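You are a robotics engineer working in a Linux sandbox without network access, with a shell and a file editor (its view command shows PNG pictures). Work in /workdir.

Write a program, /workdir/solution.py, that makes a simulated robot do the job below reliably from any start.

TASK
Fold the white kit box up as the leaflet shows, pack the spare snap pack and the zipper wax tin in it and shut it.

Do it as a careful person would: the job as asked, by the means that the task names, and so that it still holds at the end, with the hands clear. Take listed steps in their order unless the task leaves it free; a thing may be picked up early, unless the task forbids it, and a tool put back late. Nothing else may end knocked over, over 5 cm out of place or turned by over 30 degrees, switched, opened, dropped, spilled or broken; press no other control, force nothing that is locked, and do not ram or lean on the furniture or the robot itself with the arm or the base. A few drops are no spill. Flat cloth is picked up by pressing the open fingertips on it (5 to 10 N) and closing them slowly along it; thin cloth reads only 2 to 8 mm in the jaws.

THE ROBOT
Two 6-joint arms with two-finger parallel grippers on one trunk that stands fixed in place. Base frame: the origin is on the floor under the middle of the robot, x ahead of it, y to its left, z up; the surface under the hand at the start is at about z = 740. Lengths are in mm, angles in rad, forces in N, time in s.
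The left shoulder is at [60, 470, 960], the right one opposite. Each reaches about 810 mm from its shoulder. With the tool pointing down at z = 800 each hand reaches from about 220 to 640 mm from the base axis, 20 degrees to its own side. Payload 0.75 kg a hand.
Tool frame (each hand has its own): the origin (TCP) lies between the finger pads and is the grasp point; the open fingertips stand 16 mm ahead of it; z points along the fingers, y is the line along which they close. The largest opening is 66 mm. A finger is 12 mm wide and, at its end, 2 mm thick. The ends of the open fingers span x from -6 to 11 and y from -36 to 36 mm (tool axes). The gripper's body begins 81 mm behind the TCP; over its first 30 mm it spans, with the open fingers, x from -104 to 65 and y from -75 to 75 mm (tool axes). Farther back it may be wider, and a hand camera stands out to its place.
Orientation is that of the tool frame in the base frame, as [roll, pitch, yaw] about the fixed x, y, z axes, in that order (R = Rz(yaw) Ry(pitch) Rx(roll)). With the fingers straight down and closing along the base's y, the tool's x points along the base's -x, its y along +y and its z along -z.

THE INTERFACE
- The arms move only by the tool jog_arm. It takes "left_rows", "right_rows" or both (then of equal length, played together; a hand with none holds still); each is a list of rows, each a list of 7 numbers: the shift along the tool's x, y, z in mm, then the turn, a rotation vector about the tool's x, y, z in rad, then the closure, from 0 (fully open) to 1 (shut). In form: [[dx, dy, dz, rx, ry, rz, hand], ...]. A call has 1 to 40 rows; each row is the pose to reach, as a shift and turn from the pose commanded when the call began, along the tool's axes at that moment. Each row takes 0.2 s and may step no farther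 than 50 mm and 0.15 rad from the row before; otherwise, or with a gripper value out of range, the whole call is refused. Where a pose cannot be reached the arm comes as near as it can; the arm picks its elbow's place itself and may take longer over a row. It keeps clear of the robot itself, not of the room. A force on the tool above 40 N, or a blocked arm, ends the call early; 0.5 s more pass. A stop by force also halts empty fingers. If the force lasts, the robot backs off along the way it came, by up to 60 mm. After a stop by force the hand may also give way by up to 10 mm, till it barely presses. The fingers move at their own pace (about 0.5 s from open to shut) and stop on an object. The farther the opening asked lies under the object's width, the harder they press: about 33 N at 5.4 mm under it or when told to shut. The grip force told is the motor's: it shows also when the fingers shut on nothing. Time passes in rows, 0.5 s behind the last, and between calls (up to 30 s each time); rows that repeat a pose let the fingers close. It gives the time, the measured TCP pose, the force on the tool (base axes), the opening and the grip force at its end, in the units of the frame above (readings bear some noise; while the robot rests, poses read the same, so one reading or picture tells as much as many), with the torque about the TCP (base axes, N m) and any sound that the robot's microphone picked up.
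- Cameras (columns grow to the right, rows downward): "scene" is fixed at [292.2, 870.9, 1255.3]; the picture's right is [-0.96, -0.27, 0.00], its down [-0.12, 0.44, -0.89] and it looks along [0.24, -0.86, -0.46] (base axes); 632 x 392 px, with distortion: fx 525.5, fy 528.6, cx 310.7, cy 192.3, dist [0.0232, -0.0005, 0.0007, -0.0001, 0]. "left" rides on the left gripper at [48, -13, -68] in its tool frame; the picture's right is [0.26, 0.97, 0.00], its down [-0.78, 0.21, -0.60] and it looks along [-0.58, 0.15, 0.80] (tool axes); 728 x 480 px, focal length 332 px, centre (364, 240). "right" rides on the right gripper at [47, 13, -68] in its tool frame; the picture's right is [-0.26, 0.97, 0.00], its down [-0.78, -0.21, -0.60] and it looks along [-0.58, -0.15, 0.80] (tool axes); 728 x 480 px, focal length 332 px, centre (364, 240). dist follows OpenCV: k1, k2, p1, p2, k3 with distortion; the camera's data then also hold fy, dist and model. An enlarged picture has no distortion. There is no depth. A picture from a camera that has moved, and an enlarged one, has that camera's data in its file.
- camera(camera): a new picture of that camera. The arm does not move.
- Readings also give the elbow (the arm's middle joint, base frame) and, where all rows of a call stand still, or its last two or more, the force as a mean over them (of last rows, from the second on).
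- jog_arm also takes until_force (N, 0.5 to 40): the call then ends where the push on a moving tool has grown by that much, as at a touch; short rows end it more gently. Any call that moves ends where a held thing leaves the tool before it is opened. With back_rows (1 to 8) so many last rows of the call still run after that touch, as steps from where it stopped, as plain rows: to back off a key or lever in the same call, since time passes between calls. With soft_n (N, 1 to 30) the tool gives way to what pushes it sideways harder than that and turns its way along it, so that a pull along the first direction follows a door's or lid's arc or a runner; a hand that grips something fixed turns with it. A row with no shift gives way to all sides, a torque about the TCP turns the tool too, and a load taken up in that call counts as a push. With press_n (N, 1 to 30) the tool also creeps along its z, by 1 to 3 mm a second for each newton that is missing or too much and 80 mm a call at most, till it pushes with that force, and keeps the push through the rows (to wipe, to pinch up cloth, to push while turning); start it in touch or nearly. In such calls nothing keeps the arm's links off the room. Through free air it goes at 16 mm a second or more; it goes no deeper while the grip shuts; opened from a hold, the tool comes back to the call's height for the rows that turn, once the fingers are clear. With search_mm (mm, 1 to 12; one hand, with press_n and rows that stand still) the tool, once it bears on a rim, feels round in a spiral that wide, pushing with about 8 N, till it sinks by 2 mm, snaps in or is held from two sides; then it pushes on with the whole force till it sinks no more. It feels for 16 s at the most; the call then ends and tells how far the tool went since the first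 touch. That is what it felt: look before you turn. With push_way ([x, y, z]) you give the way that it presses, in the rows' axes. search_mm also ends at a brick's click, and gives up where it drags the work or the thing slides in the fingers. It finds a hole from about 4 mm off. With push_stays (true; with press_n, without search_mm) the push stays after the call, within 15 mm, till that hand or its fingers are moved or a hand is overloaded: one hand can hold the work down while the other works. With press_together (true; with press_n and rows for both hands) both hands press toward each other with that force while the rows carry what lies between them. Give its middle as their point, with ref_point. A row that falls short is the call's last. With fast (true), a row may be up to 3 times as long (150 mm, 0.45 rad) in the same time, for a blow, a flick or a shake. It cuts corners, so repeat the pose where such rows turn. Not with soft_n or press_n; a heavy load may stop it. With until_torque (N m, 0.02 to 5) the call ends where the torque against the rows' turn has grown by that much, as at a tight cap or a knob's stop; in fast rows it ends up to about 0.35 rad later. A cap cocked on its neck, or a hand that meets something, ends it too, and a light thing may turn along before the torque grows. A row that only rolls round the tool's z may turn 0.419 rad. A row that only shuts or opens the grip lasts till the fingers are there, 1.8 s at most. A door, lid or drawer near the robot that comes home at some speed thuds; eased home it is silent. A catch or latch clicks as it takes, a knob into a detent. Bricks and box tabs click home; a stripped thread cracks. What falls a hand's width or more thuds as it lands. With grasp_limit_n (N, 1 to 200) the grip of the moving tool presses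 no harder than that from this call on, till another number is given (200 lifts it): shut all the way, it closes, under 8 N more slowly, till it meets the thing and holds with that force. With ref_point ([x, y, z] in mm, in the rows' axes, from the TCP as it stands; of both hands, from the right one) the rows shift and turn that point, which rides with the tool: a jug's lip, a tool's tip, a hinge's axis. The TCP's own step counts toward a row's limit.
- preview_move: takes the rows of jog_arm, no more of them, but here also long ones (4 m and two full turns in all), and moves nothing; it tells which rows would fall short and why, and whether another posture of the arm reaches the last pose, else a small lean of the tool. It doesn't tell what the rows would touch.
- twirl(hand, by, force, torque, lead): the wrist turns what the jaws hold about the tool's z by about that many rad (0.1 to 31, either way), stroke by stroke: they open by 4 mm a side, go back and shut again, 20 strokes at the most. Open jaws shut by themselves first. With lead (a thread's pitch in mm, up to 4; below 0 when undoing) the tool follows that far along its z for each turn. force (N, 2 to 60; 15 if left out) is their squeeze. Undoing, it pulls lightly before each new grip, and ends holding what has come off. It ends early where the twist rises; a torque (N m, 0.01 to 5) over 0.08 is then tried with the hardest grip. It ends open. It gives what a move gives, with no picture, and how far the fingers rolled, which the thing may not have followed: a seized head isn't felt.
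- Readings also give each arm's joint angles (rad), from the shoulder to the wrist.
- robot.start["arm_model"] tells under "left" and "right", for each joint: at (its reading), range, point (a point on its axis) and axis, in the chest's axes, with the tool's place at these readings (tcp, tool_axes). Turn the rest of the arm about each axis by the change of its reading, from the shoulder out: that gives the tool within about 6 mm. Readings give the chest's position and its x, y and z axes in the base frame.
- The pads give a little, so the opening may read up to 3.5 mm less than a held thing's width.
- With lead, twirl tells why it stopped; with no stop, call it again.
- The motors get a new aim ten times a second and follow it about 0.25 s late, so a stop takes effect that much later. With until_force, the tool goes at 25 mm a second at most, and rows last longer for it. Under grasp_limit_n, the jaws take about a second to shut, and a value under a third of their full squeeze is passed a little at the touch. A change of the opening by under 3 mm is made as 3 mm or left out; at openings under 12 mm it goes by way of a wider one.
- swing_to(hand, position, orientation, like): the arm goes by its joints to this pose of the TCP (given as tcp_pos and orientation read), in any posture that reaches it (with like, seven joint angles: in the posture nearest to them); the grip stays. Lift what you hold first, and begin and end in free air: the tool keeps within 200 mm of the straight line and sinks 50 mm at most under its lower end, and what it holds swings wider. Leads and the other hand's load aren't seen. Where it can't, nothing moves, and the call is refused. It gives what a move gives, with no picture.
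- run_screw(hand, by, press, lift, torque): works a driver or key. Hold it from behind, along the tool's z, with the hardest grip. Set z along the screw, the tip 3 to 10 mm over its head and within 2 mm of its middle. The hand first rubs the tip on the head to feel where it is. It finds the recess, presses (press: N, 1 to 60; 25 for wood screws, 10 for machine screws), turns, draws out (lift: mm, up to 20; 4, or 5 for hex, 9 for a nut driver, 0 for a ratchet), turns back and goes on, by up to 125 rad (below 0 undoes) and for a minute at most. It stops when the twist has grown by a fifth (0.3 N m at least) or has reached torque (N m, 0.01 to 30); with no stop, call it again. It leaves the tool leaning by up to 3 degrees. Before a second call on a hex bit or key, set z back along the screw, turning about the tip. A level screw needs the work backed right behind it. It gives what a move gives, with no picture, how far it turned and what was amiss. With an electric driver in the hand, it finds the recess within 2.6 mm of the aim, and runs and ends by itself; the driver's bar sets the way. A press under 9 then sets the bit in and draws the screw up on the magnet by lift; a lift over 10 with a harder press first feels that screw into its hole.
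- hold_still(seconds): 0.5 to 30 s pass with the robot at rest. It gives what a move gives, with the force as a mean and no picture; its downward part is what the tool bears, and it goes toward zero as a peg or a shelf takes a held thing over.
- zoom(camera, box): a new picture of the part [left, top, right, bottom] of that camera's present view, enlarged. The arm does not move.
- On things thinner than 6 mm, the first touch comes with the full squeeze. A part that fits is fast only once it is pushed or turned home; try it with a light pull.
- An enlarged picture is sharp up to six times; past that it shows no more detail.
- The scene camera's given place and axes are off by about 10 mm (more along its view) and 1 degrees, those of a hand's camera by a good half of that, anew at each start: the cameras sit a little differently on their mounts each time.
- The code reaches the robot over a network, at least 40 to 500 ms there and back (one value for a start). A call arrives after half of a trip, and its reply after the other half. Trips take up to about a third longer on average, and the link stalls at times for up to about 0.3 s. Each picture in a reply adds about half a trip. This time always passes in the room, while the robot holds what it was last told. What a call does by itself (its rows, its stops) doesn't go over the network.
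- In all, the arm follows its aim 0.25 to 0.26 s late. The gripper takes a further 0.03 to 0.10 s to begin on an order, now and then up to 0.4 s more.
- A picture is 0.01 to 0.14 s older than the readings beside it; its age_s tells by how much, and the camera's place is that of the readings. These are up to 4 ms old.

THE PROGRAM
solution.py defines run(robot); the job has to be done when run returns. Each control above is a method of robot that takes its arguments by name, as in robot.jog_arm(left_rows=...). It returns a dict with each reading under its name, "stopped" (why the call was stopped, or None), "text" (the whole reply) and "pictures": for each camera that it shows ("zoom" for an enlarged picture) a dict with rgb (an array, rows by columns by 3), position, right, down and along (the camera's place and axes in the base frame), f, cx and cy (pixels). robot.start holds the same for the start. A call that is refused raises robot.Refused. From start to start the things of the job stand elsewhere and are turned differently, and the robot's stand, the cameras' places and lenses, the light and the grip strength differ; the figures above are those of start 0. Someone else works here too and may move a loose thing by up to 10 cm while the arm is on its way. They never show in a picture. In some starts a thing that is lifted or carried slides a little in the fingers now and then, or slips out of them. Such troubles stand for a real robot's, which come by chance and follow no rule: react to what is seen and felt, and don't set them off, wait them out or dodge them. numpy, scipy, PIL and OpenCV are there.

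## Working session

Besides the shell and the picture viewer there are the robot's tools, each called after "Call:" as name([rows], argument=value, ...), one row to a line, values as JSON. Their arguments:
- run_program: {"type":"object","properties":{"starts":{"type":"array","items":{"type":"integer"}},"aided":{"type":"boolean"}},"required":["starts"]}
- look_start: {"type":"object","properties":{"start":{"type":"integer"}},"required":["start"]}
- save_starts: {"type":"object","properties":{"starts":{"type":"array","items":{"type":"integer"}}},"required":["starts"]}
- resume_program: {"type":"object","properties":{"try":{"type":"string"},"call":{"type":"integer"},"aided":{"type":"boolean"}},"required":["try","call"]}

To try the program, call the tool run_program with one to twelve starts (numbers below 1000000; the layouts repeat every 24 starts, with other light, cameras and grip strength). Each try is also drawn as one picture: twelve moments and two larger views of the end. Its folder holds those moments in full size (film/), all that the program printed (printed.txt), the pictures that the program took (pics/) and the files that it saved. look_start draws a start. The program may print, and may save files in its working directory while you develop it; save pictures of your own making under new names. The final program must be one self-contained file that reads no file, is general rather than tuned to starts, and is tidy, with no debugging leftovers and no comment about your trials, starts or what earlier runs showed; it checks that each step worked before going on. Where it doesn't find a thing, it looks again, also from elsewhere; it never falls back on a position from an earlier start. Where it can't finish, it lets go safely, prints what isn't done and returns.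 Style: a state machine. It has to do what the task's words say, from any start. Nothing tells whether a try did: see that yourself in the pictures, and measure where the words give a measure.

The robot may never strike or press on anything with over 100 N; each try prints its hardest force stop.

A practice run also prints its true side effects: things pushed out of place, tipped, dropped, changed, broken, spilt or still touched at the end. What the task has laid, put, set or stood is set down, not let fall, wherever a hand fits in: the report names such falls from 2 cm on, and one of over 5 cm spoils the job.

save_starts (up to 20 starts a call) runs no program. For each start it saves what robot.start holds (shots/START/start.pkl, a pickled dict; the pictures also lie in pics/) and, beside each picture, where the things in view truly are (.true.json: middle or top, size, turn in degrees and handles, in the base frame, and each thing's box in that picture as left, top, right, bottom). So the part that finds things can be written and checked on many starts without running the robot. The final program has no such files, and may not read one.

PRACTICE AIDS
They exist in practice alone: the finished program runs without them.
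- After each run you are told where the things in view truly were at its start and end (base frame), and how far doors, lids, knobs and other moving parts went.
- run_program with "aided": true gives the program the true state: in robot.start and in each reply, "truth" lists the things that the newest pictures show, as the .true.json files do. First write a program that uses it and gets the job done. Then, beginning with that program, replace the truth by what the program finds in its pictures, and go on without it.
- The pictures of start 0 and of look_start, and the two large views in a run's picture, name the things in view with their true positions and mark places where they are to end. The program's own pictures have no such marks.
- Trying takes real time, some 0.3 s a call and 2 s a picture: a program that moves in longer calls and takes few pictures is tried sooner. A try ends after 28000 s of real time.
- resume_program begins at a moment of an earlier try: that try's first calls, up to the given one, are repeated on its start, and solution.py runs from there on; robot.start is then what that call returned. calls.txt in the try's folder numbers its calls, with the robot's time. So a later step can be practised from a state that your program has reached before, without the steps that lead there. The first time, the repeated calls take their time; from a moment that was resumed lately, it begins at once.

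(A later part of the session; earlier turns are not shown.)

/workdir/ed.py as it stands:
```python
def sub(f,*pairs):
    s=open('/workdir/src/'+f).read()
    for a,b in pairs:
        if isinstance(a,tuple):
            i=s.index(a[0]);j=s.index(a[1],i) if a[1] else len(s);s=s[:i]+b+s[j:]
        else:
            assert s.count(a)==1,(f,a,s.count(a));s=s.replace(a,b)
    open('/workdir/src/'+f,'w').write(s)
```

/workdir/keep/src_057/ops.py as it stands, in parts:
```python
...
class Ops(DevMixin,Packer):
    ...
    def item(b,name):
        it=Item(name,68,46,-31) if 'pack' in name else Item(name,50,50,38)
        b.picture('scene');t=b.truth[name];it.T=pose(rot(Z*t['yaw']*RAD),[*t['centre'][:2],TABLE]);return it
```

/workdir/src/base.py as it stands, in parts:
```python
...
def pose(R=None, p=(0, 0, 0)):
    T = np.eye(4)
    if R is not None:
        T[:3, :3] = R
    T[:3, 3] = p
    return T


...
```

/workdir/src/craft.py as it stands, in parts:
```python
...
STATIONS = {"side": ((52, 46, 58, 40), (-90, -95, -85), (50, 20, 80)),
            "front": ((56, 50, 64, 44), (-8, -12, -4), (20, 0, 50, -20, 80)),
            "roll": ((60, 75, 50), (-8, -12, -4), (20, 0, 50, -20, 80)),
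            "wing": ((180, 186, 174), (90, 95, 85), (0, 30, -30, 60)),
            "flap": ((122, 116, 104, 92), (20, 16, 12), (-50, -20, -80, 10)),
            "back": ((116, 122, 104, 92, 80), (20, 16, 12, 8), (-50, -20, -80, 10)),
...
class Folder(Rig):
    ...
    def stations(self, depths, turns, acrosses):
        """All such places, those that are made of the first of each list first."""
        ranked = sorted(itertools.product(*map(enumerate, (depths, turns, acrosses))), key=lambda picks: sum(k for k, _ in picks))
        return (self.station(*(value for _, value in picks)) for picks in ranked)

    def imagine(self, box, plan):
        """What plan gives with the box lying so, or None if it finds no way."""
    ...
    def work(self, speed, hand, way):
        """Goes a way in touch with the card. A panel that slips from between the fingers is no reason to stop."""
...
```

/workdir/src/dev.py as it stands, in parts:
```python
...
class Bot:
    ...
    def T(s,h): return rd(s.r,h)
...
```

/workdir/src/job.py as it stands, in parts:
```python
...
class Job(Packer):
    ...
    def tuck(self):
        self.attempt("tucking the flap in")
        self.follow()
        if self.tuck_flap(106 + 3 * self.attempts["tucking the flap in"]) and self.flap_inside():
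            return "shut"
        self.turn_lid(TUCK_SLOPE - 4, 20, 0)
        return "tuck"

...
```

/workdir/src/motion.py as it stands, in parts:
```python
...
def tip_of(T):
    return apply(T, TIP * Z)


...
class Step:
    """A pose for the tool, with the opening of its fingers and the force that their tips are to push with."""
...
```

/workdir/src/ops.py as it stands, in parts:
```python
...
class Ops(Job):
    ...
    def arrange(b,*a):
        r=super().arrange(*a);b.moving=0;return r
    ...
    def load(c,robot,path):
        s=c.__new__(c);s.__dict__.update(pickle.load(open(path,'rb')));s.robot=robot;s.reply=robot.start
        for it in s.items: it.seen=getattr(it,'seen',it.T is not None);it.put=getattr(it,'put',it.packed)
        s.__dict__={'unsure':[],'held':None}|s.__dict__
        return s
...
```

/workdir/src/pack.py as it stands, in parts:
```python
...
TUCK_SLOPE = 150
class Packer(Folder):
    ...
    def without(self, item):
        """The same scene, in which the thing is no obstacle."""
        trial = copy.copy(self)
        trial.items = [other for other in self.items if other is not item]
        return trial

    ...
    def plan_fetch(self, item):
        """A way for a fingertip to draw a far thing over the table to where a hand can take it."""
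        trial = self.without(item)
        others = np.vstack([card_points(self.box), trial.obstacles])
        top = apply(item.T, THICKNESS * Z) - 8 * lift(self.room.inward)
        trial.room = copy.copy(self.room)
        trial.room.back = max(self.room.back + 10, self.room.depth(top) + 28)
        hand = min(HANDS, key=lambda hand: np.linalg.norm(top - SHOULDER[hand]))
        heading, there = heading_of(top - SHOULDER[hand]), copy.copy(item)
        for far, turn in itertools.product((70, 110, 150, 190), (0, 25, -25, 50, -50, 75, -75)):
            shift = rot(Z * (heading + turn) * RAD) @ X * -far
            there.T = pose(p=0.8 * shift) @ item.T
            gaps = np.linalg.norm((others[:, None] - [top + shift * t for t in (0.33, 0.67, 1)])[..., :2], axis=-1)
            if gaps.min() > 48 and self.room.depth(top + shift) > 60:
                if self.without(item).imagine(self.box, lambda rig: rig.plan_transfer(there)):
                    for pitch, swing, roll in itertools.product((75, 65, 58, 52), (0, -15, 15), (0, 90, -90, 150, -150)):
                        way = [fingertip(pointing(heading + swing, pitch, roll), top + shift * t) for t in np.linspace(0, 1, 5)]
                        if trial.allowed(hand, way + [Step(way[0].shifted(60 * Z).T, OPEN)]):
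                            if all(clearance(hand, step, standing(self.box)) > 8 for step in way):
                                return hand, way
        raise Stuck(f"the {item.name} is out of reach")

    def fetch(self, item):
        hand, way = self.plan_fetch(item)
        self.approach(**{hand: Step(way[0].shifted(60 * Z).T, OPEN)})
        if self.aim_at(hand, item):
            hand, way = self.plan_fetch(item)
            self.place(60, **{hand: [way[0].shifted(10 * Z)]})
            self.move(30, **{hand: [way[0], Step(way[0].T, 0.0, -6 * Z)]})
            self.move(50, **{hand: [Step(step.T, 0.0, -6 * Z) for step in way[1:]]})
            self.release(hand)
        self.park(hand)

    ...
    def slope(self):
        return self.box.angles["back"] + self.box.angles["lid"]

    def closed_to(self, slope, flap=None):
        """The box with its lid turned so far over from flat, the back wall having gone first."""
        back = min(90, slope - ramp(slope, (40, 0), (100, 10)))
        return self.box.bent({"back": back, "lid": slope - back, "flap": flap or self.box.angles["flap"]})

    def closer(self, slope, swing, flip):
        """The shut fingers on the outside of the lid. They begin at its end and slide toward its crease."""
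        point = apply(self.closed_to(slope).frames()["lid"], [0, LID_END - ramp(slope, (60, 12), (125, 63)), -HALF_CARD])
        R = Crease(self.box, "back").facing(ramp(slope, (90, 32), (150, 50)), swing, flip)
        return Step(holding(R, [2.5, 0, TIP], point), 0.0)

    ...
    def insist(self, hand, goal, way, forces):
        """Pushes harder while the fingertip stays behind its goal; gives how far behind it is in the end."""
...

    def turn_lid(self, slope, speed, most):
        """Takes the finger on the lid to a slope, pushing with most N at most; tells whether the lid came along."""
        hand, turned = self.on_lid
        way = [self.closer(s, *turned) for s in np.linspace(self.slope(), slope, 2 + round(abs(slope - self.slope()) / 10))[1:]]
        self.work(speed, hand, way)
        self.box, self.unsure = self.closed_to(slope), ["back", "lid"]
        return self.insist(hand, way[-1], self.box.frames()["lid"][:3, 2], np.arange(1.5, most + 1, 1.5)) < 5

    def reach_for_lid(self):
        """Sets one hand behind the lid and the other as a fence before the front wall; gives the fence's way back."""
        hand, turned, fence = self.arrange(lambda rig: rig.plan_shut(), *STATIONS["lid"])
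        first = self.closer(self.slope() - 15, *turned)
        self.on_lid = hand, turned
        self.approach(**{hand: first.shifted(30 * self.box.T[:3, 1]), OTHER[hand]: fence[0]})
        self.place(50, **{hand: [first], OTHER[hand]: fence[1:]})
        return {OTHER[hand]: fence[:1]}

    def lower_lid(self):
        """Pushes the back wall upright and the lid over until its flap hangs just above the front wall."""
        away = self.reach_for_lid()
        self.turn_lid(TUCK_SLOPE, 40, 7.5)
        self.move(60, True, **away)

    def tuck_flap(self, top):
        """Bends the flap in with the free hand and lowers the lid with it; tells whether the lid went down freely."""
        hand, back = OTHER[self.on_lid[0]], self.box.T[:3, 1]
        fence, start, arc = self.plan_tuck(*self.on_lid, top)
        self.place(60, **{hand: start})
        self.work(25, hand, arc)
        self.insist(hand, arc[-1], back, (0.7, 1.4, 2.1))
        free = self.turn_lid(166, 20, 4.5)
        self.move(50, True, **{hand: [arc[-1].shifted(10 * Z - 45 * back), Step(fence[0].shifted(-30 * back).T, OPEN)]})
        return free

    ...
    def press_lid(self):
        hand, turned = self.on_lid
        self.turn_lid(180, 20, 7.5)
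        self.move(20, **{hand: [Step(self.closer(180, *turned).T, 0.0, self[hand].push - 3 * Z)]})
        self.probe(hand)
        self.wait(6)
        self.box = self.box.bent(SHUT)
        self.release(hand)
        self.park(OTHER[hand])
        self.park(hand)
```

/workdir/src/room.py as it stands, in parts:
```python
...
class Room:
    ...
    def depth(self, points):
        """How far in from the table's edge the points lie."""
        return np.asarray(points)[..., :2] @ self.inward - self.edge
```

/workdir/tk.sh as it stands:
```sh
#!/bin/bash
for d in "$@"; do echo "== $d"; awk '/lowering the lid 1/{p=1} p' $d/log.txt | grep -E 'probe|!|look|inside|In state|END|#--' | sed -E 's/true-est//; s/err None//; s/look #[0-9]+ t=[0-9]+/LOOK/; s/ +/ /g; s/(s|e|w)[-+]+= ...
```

```bash
cd /workdir; cat > e.py <<'EOF'
from ed import sub
sub('pack.py',
(('    def turn_lid(','    def reach_for_lid'),'''    def turn_lid(self, slope, speed, forces):
        """Takes the finger on the lid to a slope, bearing down with one force after the other; tells whether the lid came along."""
        hand, turned = self.on_lid
        slopes = np.linspace(self.slope(), slope, 2 + round(abs(slope - self.slope()) / 10))[1:]
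        way = [Step(self.closer(s, *turned).T, 0.0, -forces[0] * Z) for s in slopes]
        self.work(speed, hand, way)
        self.box, self.unsure = self.closed_to(slope), ["back", "lid"]
        return self.insist(hand, way[-1], -Z, forces[1:]) < 5

'''),
('self.turn_lid(TUCK_SLOPE, 40, 7.5)','self.turn_lid(TUCK_SLOPE, 40, (0, 1.5, 3, 5, 7))'),
('self.turn_lid(180, 20, 7.5)','self.turn_lid(180, 20, (0, 2, 4, 6))'),
('self.turn_lid(166, 20, 4.5)','self.turn_lid(166, 20, (3, 5, 7, 9))'),
(('        for far, turn in itertools.product((70','                if self.without(item).imagine'),'''        shifts = [rot(Z * (heading + turn) * RAD) @ X * -far for far in range(50, 200, 35) for turn in range(-75, 76, 15)]
        room = min(48, np.linalg.norm((others - top)[:, :2], axis=1).min() - 3)
        for shift in sorted(shifts, key=lambda shift: max(500, np.linalg.norm((top + shift - SHOULDER[hand])[:2])) + 0.2 * np.linalg.norm(shift)):
            there.T = pose(p=0.8 * shift) @ item.T
            gaps = np.linalg.norm((others[:, None] - [top + shift * t for t in (0.25, 0.5, 0.75, 1)])[..., :2], axis=-1)
            if gaps.min() > room and self.room.depth(top + shift) > 60:
'''))
sub('job.py',('self.turn_lid(TUCK_SLOPE - 4, 20, 0)','self.turn_lid(TUCK_SLOPE - 2, 20, [0])'))
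EOF
python e.py; cat > t30.py <<'EOF'
import sys;sys.path.insert(0,'src')
from ops import *
class R: start={}
for d,n in (('062_start42',480),('062_start42',497),('061_start42',469)):
    s=Ops.load(R,f'runs/{d}/state_{n}.pkl');it=[i for i in s.items if 'pack' in i.name][0]
    for i in s.items: i.packed=i.put
    t=time.time();r=s.imagine(s.box,lambda g:g.plan_fetch(it))
    print(d,n,it.T[:2,3],r and (r[0],tip_of(r[1][0].T),tip_of(r[1][-1].T)),round(time.time()-t,1))
EOF
python t30.py
```

```text
062_start42 480 [ 663.6 -196.7] ('right', array([ 658.5, -195.9,  759.9]), array([ 517.7, -260.5,  759.9])) 0.2
062_start42 497 [ 626.1 -115.4] None 0.3
061_start42 469 [ 662.5 -197.5] ('right', array([ 657.5, -196.7,  759.9]), array([ 516.6, -261.3,  759.9])) 0.0
```

Call:
resume_program(try="062_start25", call=515, aided=true)

```text
start 25: the program ran to its end; ended at 985 s after 39 calls; force stops 0; side effects: none; picture: runs/064_start25/film.png
truly, at the start (base frame, mm): white kit box middle [422.0, -42.0, 741.0], turned -14.0 degrees; spare snap pack middle [433.0, -338.0, 749.0], turned -40.0 degrees; white kit box inside top [422.0, -40.0, 743.0], turned -14.0 degrees; zipper wax tin middle [318.0, -262.0, 749.0], turned 31.0 degrees; white kit box left side middle [311.0, -14.0, 741.0], turned to 0.0 degrees (shut 90.0, open 0.0); white kit box left back ear middle [333.0, 76.0, 741.0], turned to 0.0 degrees (shut 90.0, open 0.0); white kit box back wall middle [444.0, 50.0, 741.0], turned to -0.0 degrees (shut 90.0, open 0.0); white kit box left front ear middle [288.0, -104.0, 741.0], turned to -0.0 degrees (shut 90.0, open 0.0); white kit box left lid wing middle [368.0, 164.0, 741.0], turned to 0.0 degrees (shut 90.0, open 0.0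); white kit box front wall middle [399.0, -133.0, 741.0], turned to -0.0 degrees (shut 90.0, open 0.0); white kit box lid middle [466.0, 136.0, 741.0], turned to 0.0 degrees (shut 90.0, open 0.0); white kit box wall top middle [391.0, -163.0, 741.0], turned to -0.0 degrees (shut 90.0, open 0.0); white kit box right side middle [532.0, -69.0, 741.0], turned to 0.0 degrees (shut 90.0, open 0.0); white kit box right back ear middle [555.0, 20.0, 741.0], turned to 0.0 degrees (shut 90.0, open 0.0); white kit box inner wall middle [384.0, -193.0, 741.0], turned to -0.0 degrees (shut 90.0, open 0.0); white kit box right lid wing middle [566.0, 114.0, 741.0], turned to 0.0 degrees (shut 90.0, open 0.0)
truly, at the end (base frame, mm): white kit box middle [389.0, -72.0, 741.0], turned 21.0 degrees; white kit box wall top middle [412.0, -131.0, 797.0], turned to 90.3 degrees (shut 90.0, open 0.0); white kit box left side middle [309.0, -103.0, 769.0], turned to 90.3 degrees (shut 90.0, open 0.0); white kit box left lid wing middle [313.0, -96.0, 773.0], turned to 96.6 degrees (shut 90.0, open 0.0); white kit box front wall middle [413.0, -134.0, 769.0], turned to 89.5 degrees (shut 90.0, open 0.0); white kit box inner wall middle [411.0, -127.0, 769.0], turned to 89.0 degrees (shut 90.0, open 0.0); white kit box lid flap middle [409.0, -123.0, 767.0], turned to 84.6 degrees (shut 90.0, open 0.0); white kit box lid middle [387.0, -65.0, 793.0], turned to 95.2 degrees (shut 90.0, open 0.0); white kit box back wall middle [365.0, -9.0, 769.0], turned to 87.9 degrees (shut 90.0, open 0.0); white kit box right side middle [470.0, -40.0, 769.0], turned to 89.8 degrees (shut 90.0, open 0.0); kit box leaflet middle [706.0, 169.0, 873.0], turned -85.0 degrees; blue window panel middle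 [385.0, 565.0, 753.0], turned -90.0 degrees
truly, parts that move: white kit box left side turns from 90 (shut) to 0 (open) degrees: 0 at the start, 0 to 90.3 on the way, 90.3 at the end; white kit box left back ear turns from 90 (shut) to 0 (open) degrees: 0 at the start, 0 to 92.9 on the way, 89.5 at the end; white kit box back wall turns from 90 (shut) to 0 (open) degrees: -0 at the start, -0 to 90.5 on the way, 87.9 at the end; white kit box left front ear turns from 90 (shut) to 0 (open) degrees: -0 at the start, -0 to -0 on the way, -0 at the end; white kit box left lid wing turns from 90 (shut) to 0 (open) degrees: 0 at the start, 0 to 97.2 on the way, 96.6 at the end; white kit box front wall turns from 90 (shut) to 0 (open) degrees: -0 at the start, -0 to 89.5 on the way, 89.5 at the end; white kit box lid turns from 90 (shut) to 0 (open) degrees: 0 at the start, -0.2 to 95.2 on the way, 95.2 at the end; white kit box wall top turns from 90 (shut) to 0 (open) degrees: -0 at the start, -0 to 90.3 on the way, 90.3 at the end
```

```bash
cd /workdir; ./tk.sh runs/064_start25
```

```text
== runs/064_start25
#-- lowering the lid 1 call 515
   b90 l58 f59  [-6.1 -9.8 -1. ]   err [-0.9 0.4 -0.5]
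#-- tucking the flap in 1 call 527
LOOK  b90 l59 f59 est: b89 l61 fit 0.80 moved [ 1.7 -2.3 -0.3]  [-7.8 -7.5 -0.8]
   b90 l60 f108  [-7.8 -6.5 0.2]   err [ 0.1 -2. -2. ]
   b90 l74 f100  [-6.8 -7.5 0.2]   err [-2.2 2.2 0.3]
 flap inside True  b87 l85 f93 w+=98
   b89 l93 f87  [-5.8 -9.5 -0.8]   err [-1.4 0. -0.7]
   b88 l95 f84  [-6.8 -8.5 -0.8]   
LOOK  b88 l95 f85 est: b89 l94 fit 0.81 moved [-1.1 -1.2 0.3]  [-5.7 -7.3 -1. ]
END done
```

```bash
cd /workdir; python - <<'EOF'
from ed import sub
sub('pack.py',('''    def fetch(self, item):
        hand, way = self.plan_fetch(item)
''','''    def fetch(self, item):
        hand, way = self.arrange(lambda rig: rig.plan_fetch(item), *STATIONS["lid"])
'''))
EOF
cat >> t30.py <<'EOF'
s=Ops.load(R,f'runs/062_start42/state_497.pkl');it=[i for i in s.items if 'pack' in i.name][0]
for i in s.items: i.packed=i.put
print([(b.T[:2,3],round(b.yaw)) for b in s.stations(*STATIONS['lid']) if s.imagine(b,lambda g:g.plan_fetch(it))][:3])
EOF
python t30.py | tail -1; cat plan.py; cat mock.py; python -c "
import json;print([ (t['name'],t.get('centre'),t.get('yaw')) for t in json.load(open('shots/14/pics/000_scene.true.json')) if 'box ' not in t['name'] or 'leaflet' in t['name']])" 2>/dev/null || ls shots/14 shots/14/pics
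```

```text
[(array([433.8,   0. ]), 9), (array([433.8,   0. ]), 19), (array([434.2,  40. ]), 9)]
import os;os.environ['OMP_NUM_THREADS']=os.environ['OPENBLAS_NUM_THREADS']='1'
import sys,json,glob; sys.path.insert(0,'/workdir/src')
from ops import *
S=pickle.load(open('/workdir/scenes.pkl','rb'));ROOMS=pickle.load(open('/workdir/rooms.pkl','rb'))
def stage(n):
    A={}
    if n>=1: A|={('side',s):87.5 for s in(-1,1)}|{('ear',s,w):-15 for s in(-1,1) for w in(-1,1)}
    if n>=2: A|={('ear',s,w):90 for s in(-1,1) for w in(-1,1)}
    if n>=3: A|={'front':45}
    if n>=4: A|={'front':90,'top':93,'inner':87}
    if n>=5: A|={('wing',s):97 for s in(-1,1)}
    if n>=6: A|={'flap':61}
    if n>=7: A|={'back':40}
    return A
def make(n,st=0,items=True):
    class R: start=pickle.load(open(f'/workdir/shots/{n}/start.pkl','rb'))
    b=Job(R);b.room=ROOMS[n];b.box=Box(S[n][1],stage(st))
    th={t['name']:t for t in json.load(open(glob.glob(f'/workdir/shots/{n}/pics/*scene*.true.json')[0]))['things']}
    for it in b.items:
        t=th[it.name];it.T=pose(rot(Z*t['yaw']*RAD),[*t['centre'][:2],TABLE]) if items else None
    return b
def fmap(b,plans,depths,turns,acrosses):
    for t in turns:
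        print('turn',t,'across',acrosses)
        for d in depths:
            row=[]
            for a in acrosses:
                box=b.station(d,t,a);row.append(''.join(k if b.imagine(box,p) else '.' for k,p in plans.items())+('*' if abs(b.room.depth(box.T[:3,3])-d)>1 or abs(box.T[1,3]-a)>4 else ' '))
            print('  ',d,*row)
"""kinematic dry run: python mock.py start   (pictures are those of the start; Dev.mock=True; calibrate is skipped)"""
import os;os.environ['OMP_NUM_THREADS']=os.environ['OPENBLAS_NUM_THREADS']='1'
import sys,pickle,json,glob,runpy,copy; sys.path.insert(0,'/workdir/src')
from ops import *
import rig
class Refused(Exception):pass
class Fake:
    Refused=Refused
    def __init__(s,n):
        d=pickle.load(open(f'/workdir/shots/{n}/start.pkl','rb'));s.pics=d['pictures']
        s.truth=json.load(open(glob.glob(f'/workdir/shots/{n}/pics/*scene*.true.json')[0]))['things']
        s.T={h:pose(Rotation.from_euler('xyz',d[h+'_orientation']).as_matrix(),d[h+'_tcp_pos']) for h in HANDS};s.gap={h:66. for h in HANDS};s.t=0;s.n=0
        s.start=dict(s.rep(),pictures=s.pics)
    def rep(s):
        r=dict(time_s=s.t,stopped=None,text='',truth=s.truth,pictures={})
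        for h in HANDS:
            r.update({h+'_tcp_pos':s.T[h][:3,3].tolist(),h+'_orientation':Rotation.from_matrix(s.T[h][:3,:3]).as_euler('xyz').tolist(),h+'_finger_gap':max(s.gap[h],47 if getattr(s,'limit',200)<100 else 1.8),h+'_ft_force':[0,0,0],h+'_finger_force':0})
        return r
    def jog_arm(s,left_rows=None,right_rows=None,**k):
        rows={h:r for h,r in zip(HANDS,(left_rows,right_rows)) if r};T0=dict(s.T);s.limit=k.get('grasp_limit_n',getattr(s,'limit',200));s.n+=1;warn={}
        N=len(next(iter(rows.values())));assert 1<=N<=40
        for i in range(N):
            for h,r in rows.items():
                T=T0[h]@pose(rot(r[i][3:6]),r[i][:3]);D=inv(s.T[h])@T;assert 0<=r[i][6]<=1
                assert np.linalg.norm(D[:3,3])<=50 and np.linalg.norm(rotvec(D[:3,:3]))<=.15
                q0=joints(h,s.T[h]);s.T[h]=T;s.gap[h]=66*(1-r[i][6]);q=joints(h,T)
                if (q<JOINT_LOW).any() or (q>JOINT_HIGH).any() or np.abs(forward(h,q)-T).max()>.5 or np.abs(q-q0).max()>.6: warn[h+' limit']=q.round(2).tolist()
                if q[4]<.12: warn[h+' singular']=q.round(2).tolist()
                p=hand_points(h,Step(T,s.gap[h]))
                if ((p[:,0]<182)&(p[:,2]<836)).any(): warn[h+' stand']=1
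                if hasattr(Fake,'room') and Fake.room.depth(p).max()>Fake.room.back: warn[h+' back']=round(Fake.room.depth(p).max()-Fake.room.back)
            g=clearance('left',Step(s.T['left'],s.gap['left']),hand_points('right',Step(s.T['right'],s.gap['right'])))
            if g<warn.get('hands',5): warn['hands']=round(g,1)
        s.t+=N*.2+.5
        key=tuple(sorted(warn))
        if warn and key!=getattr(s,'last',None):
            import traceback;print('WARN call',s.n,warn,[f.name for f in traceback.extract_stack()[-7:-2]])
        if warn or s.n>getattr(s,'lastn',0)+3: s.last=key
        if warn: s.lastn=s.n
        return s.rep()
    def hold_still(s,seconds): s.t+=seconds;s.n+=1;return s.rep()
    def camera(s,camera): s.n+=1;return dict(stopped=None,text='taken',truth=s.truth,pictures={camera:s.pics[camera]})
    def zoom(s,camera,box): s.n+=1;return dict(stopped=None,text='taken',truth=s.truth,pictures={'zoom':s.pics[camera]})
import motion;motion.trailing=lambda h,T:(np.zeros(6),np.zeros(6));motion.STIFFNESS=motion.STIFFNESS*1e6
Ops.mock=True
def load(c,robot,path):
    s=c.__new__(c);s.__dict__.update(pickle.load(open(path,'rb')));s.robot=robot;s.views=[];s.reply=robot.start;Fake.room=s.room
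    for h in HANDS: robot.T[h]=s[h].told;robot.gap[h]=s[h].gap;s[h].aim=Step(s[h].told,s[h].gap)
    return s
Ops.load=classmethod(load)
import builtins;P=builtins.print
builtins.print=lambda *x,**k:P(*x,**{'end':'\n' if '-v' in sys.argv else ' ',**k}) if 'file' in k or '-v' in sys.argv or (x and str(x[0]).startswith(('WARN','In state','#c','#s','#f','END'))) else None
import functools
for n in [int(a) for a in sys.argv[1:] if a!='-v'] or [20]:
    def calibrate(s):
        s.calibration.misfits=0
        s.box=Box(pickle.load(open('/workdir/scenes.pkl','rb'))[n][1]);s.room=Fake.room=pickle.load(open('/workdir/rooms.pkl','rb'))[n];s.park(*HANDS)
        for h in HANDS:
            for st in s.viewpoints(h,4): s.travel(**{h:st})
            s.park(h)
    Rig.calibrate=calibrate
    F=Fake(n);t=time.time()
    try: runpy.run_path('/workdir/solution.py')['run'](F);P(n,'ok',F.n,'calls',round(F.t),'s; cpu',round(time.time()-t))
    except (Stuck,GiveUp) as e: P(n,'STUCK',e)
shots/14:
pics
start.pkl

shots/14/pics:
000_left.json
000_left.png
000_left.true.json
000_right.json
000_right.png
000_right.true.json
000_scene.json
000_scene.png
000_scene.true.json
```

Call:
look_start(start=38)

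```text
time_s: 0.0
left_tcp_pos: [288.0, 387.0, 1064.7]
left_orientation: [3.141, -0.005, 3.14]
left_ft_force: [0.0, 0.3, 0.7]
left_torque: [0.04, 0.02, 0.01]
left_finger_gap: 66.0
left_finger_force: 0.0
left_joint angles: [0.349, -0.382, 0.0, 1.941, 0.002, 1.588, 0.346]
left_elbow: [7.1, 488.9, 1260.9]
right_tcp_pos: [403.8, -578.1, 934.9]
right_orientation: [3.131, -0.033, 3.141]
right_ft_force: [0.5, -0.8, -0.4]
right_torque: [0.0, 0.0, 0.02]
right_finger_gap: 66.0
right_finger_force: 0.0
right_joint angles: [-0.305, 0.108, 0.0, 1.864, 0.0, 1.206, -0.305]
right_elbow: [147.0, -497.0, 1252.0]
chest position: [-0.1, -0.1, 960.0]
chest axes: [[1.0, 0.0, 0.0], [0.0, 1.0, 0.0], [0.0, 0.0, 1.0]]
pictures: runs/065_start38/pics/000_scene.png, runs/065_start38/pics/000_right.png, runs/065_start38/pics/000_left.png
```

```bash
cd /workdir && ls && wc -l src/*.py && cat solution.py
```

```text
a1.py
a2.py
brief.py
ds.py
e.py
ed.py
fit0.py
fit1.py
fit2.py
fit3.py
fits.pkl
geo0.py
geo1.py
keep
lk.py
mean.npy
mock.py
mockall.sh
mont.py
pics
plan.py
rooms.pkl
runs
scenes.pkl
shots
solution.py
src
start0
t1.py
t10.py
t11.py
t12.py
t13.py
t14.py
t15.py
t16.py
t17.py
t18.py
t19.py
t2.py
t20.py
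t21.py
t22.py
t23.py
t24.py
t25.py
t26.py
t27.py
t28.py
t29.py
t3.py
t30.py
t4.py
t5.py
t6.py
t7.py
t8.py
t9.py
tk.sh
top.py
    71 src/base.py
    58 src/calib.py
   131 src/card.py
   319 src/craft.py
    86 src/dev.py
    27 src/dev2.py
    40 src/dev3.py
    42 src/hand0.py
   155 src/job.py
    32 src/kin0.py
   216 src/motion.py
   120 src/ops.py
   257 src/pack.py
   374 src/rig.py
    76 src/room.py
   276 src/sight.py
   114 src/space.py
    74 src/things.py
  2468 total
import sys; sys.path.insert(0,'/workdir/src')
from ops import *
def run(robot):
    auto(robot,[('062_start25',515,'lower'),('062_start35',508,'lower'),('061_start42',511,'lower'),('062_start40',512,'lower')],cap=600)
```

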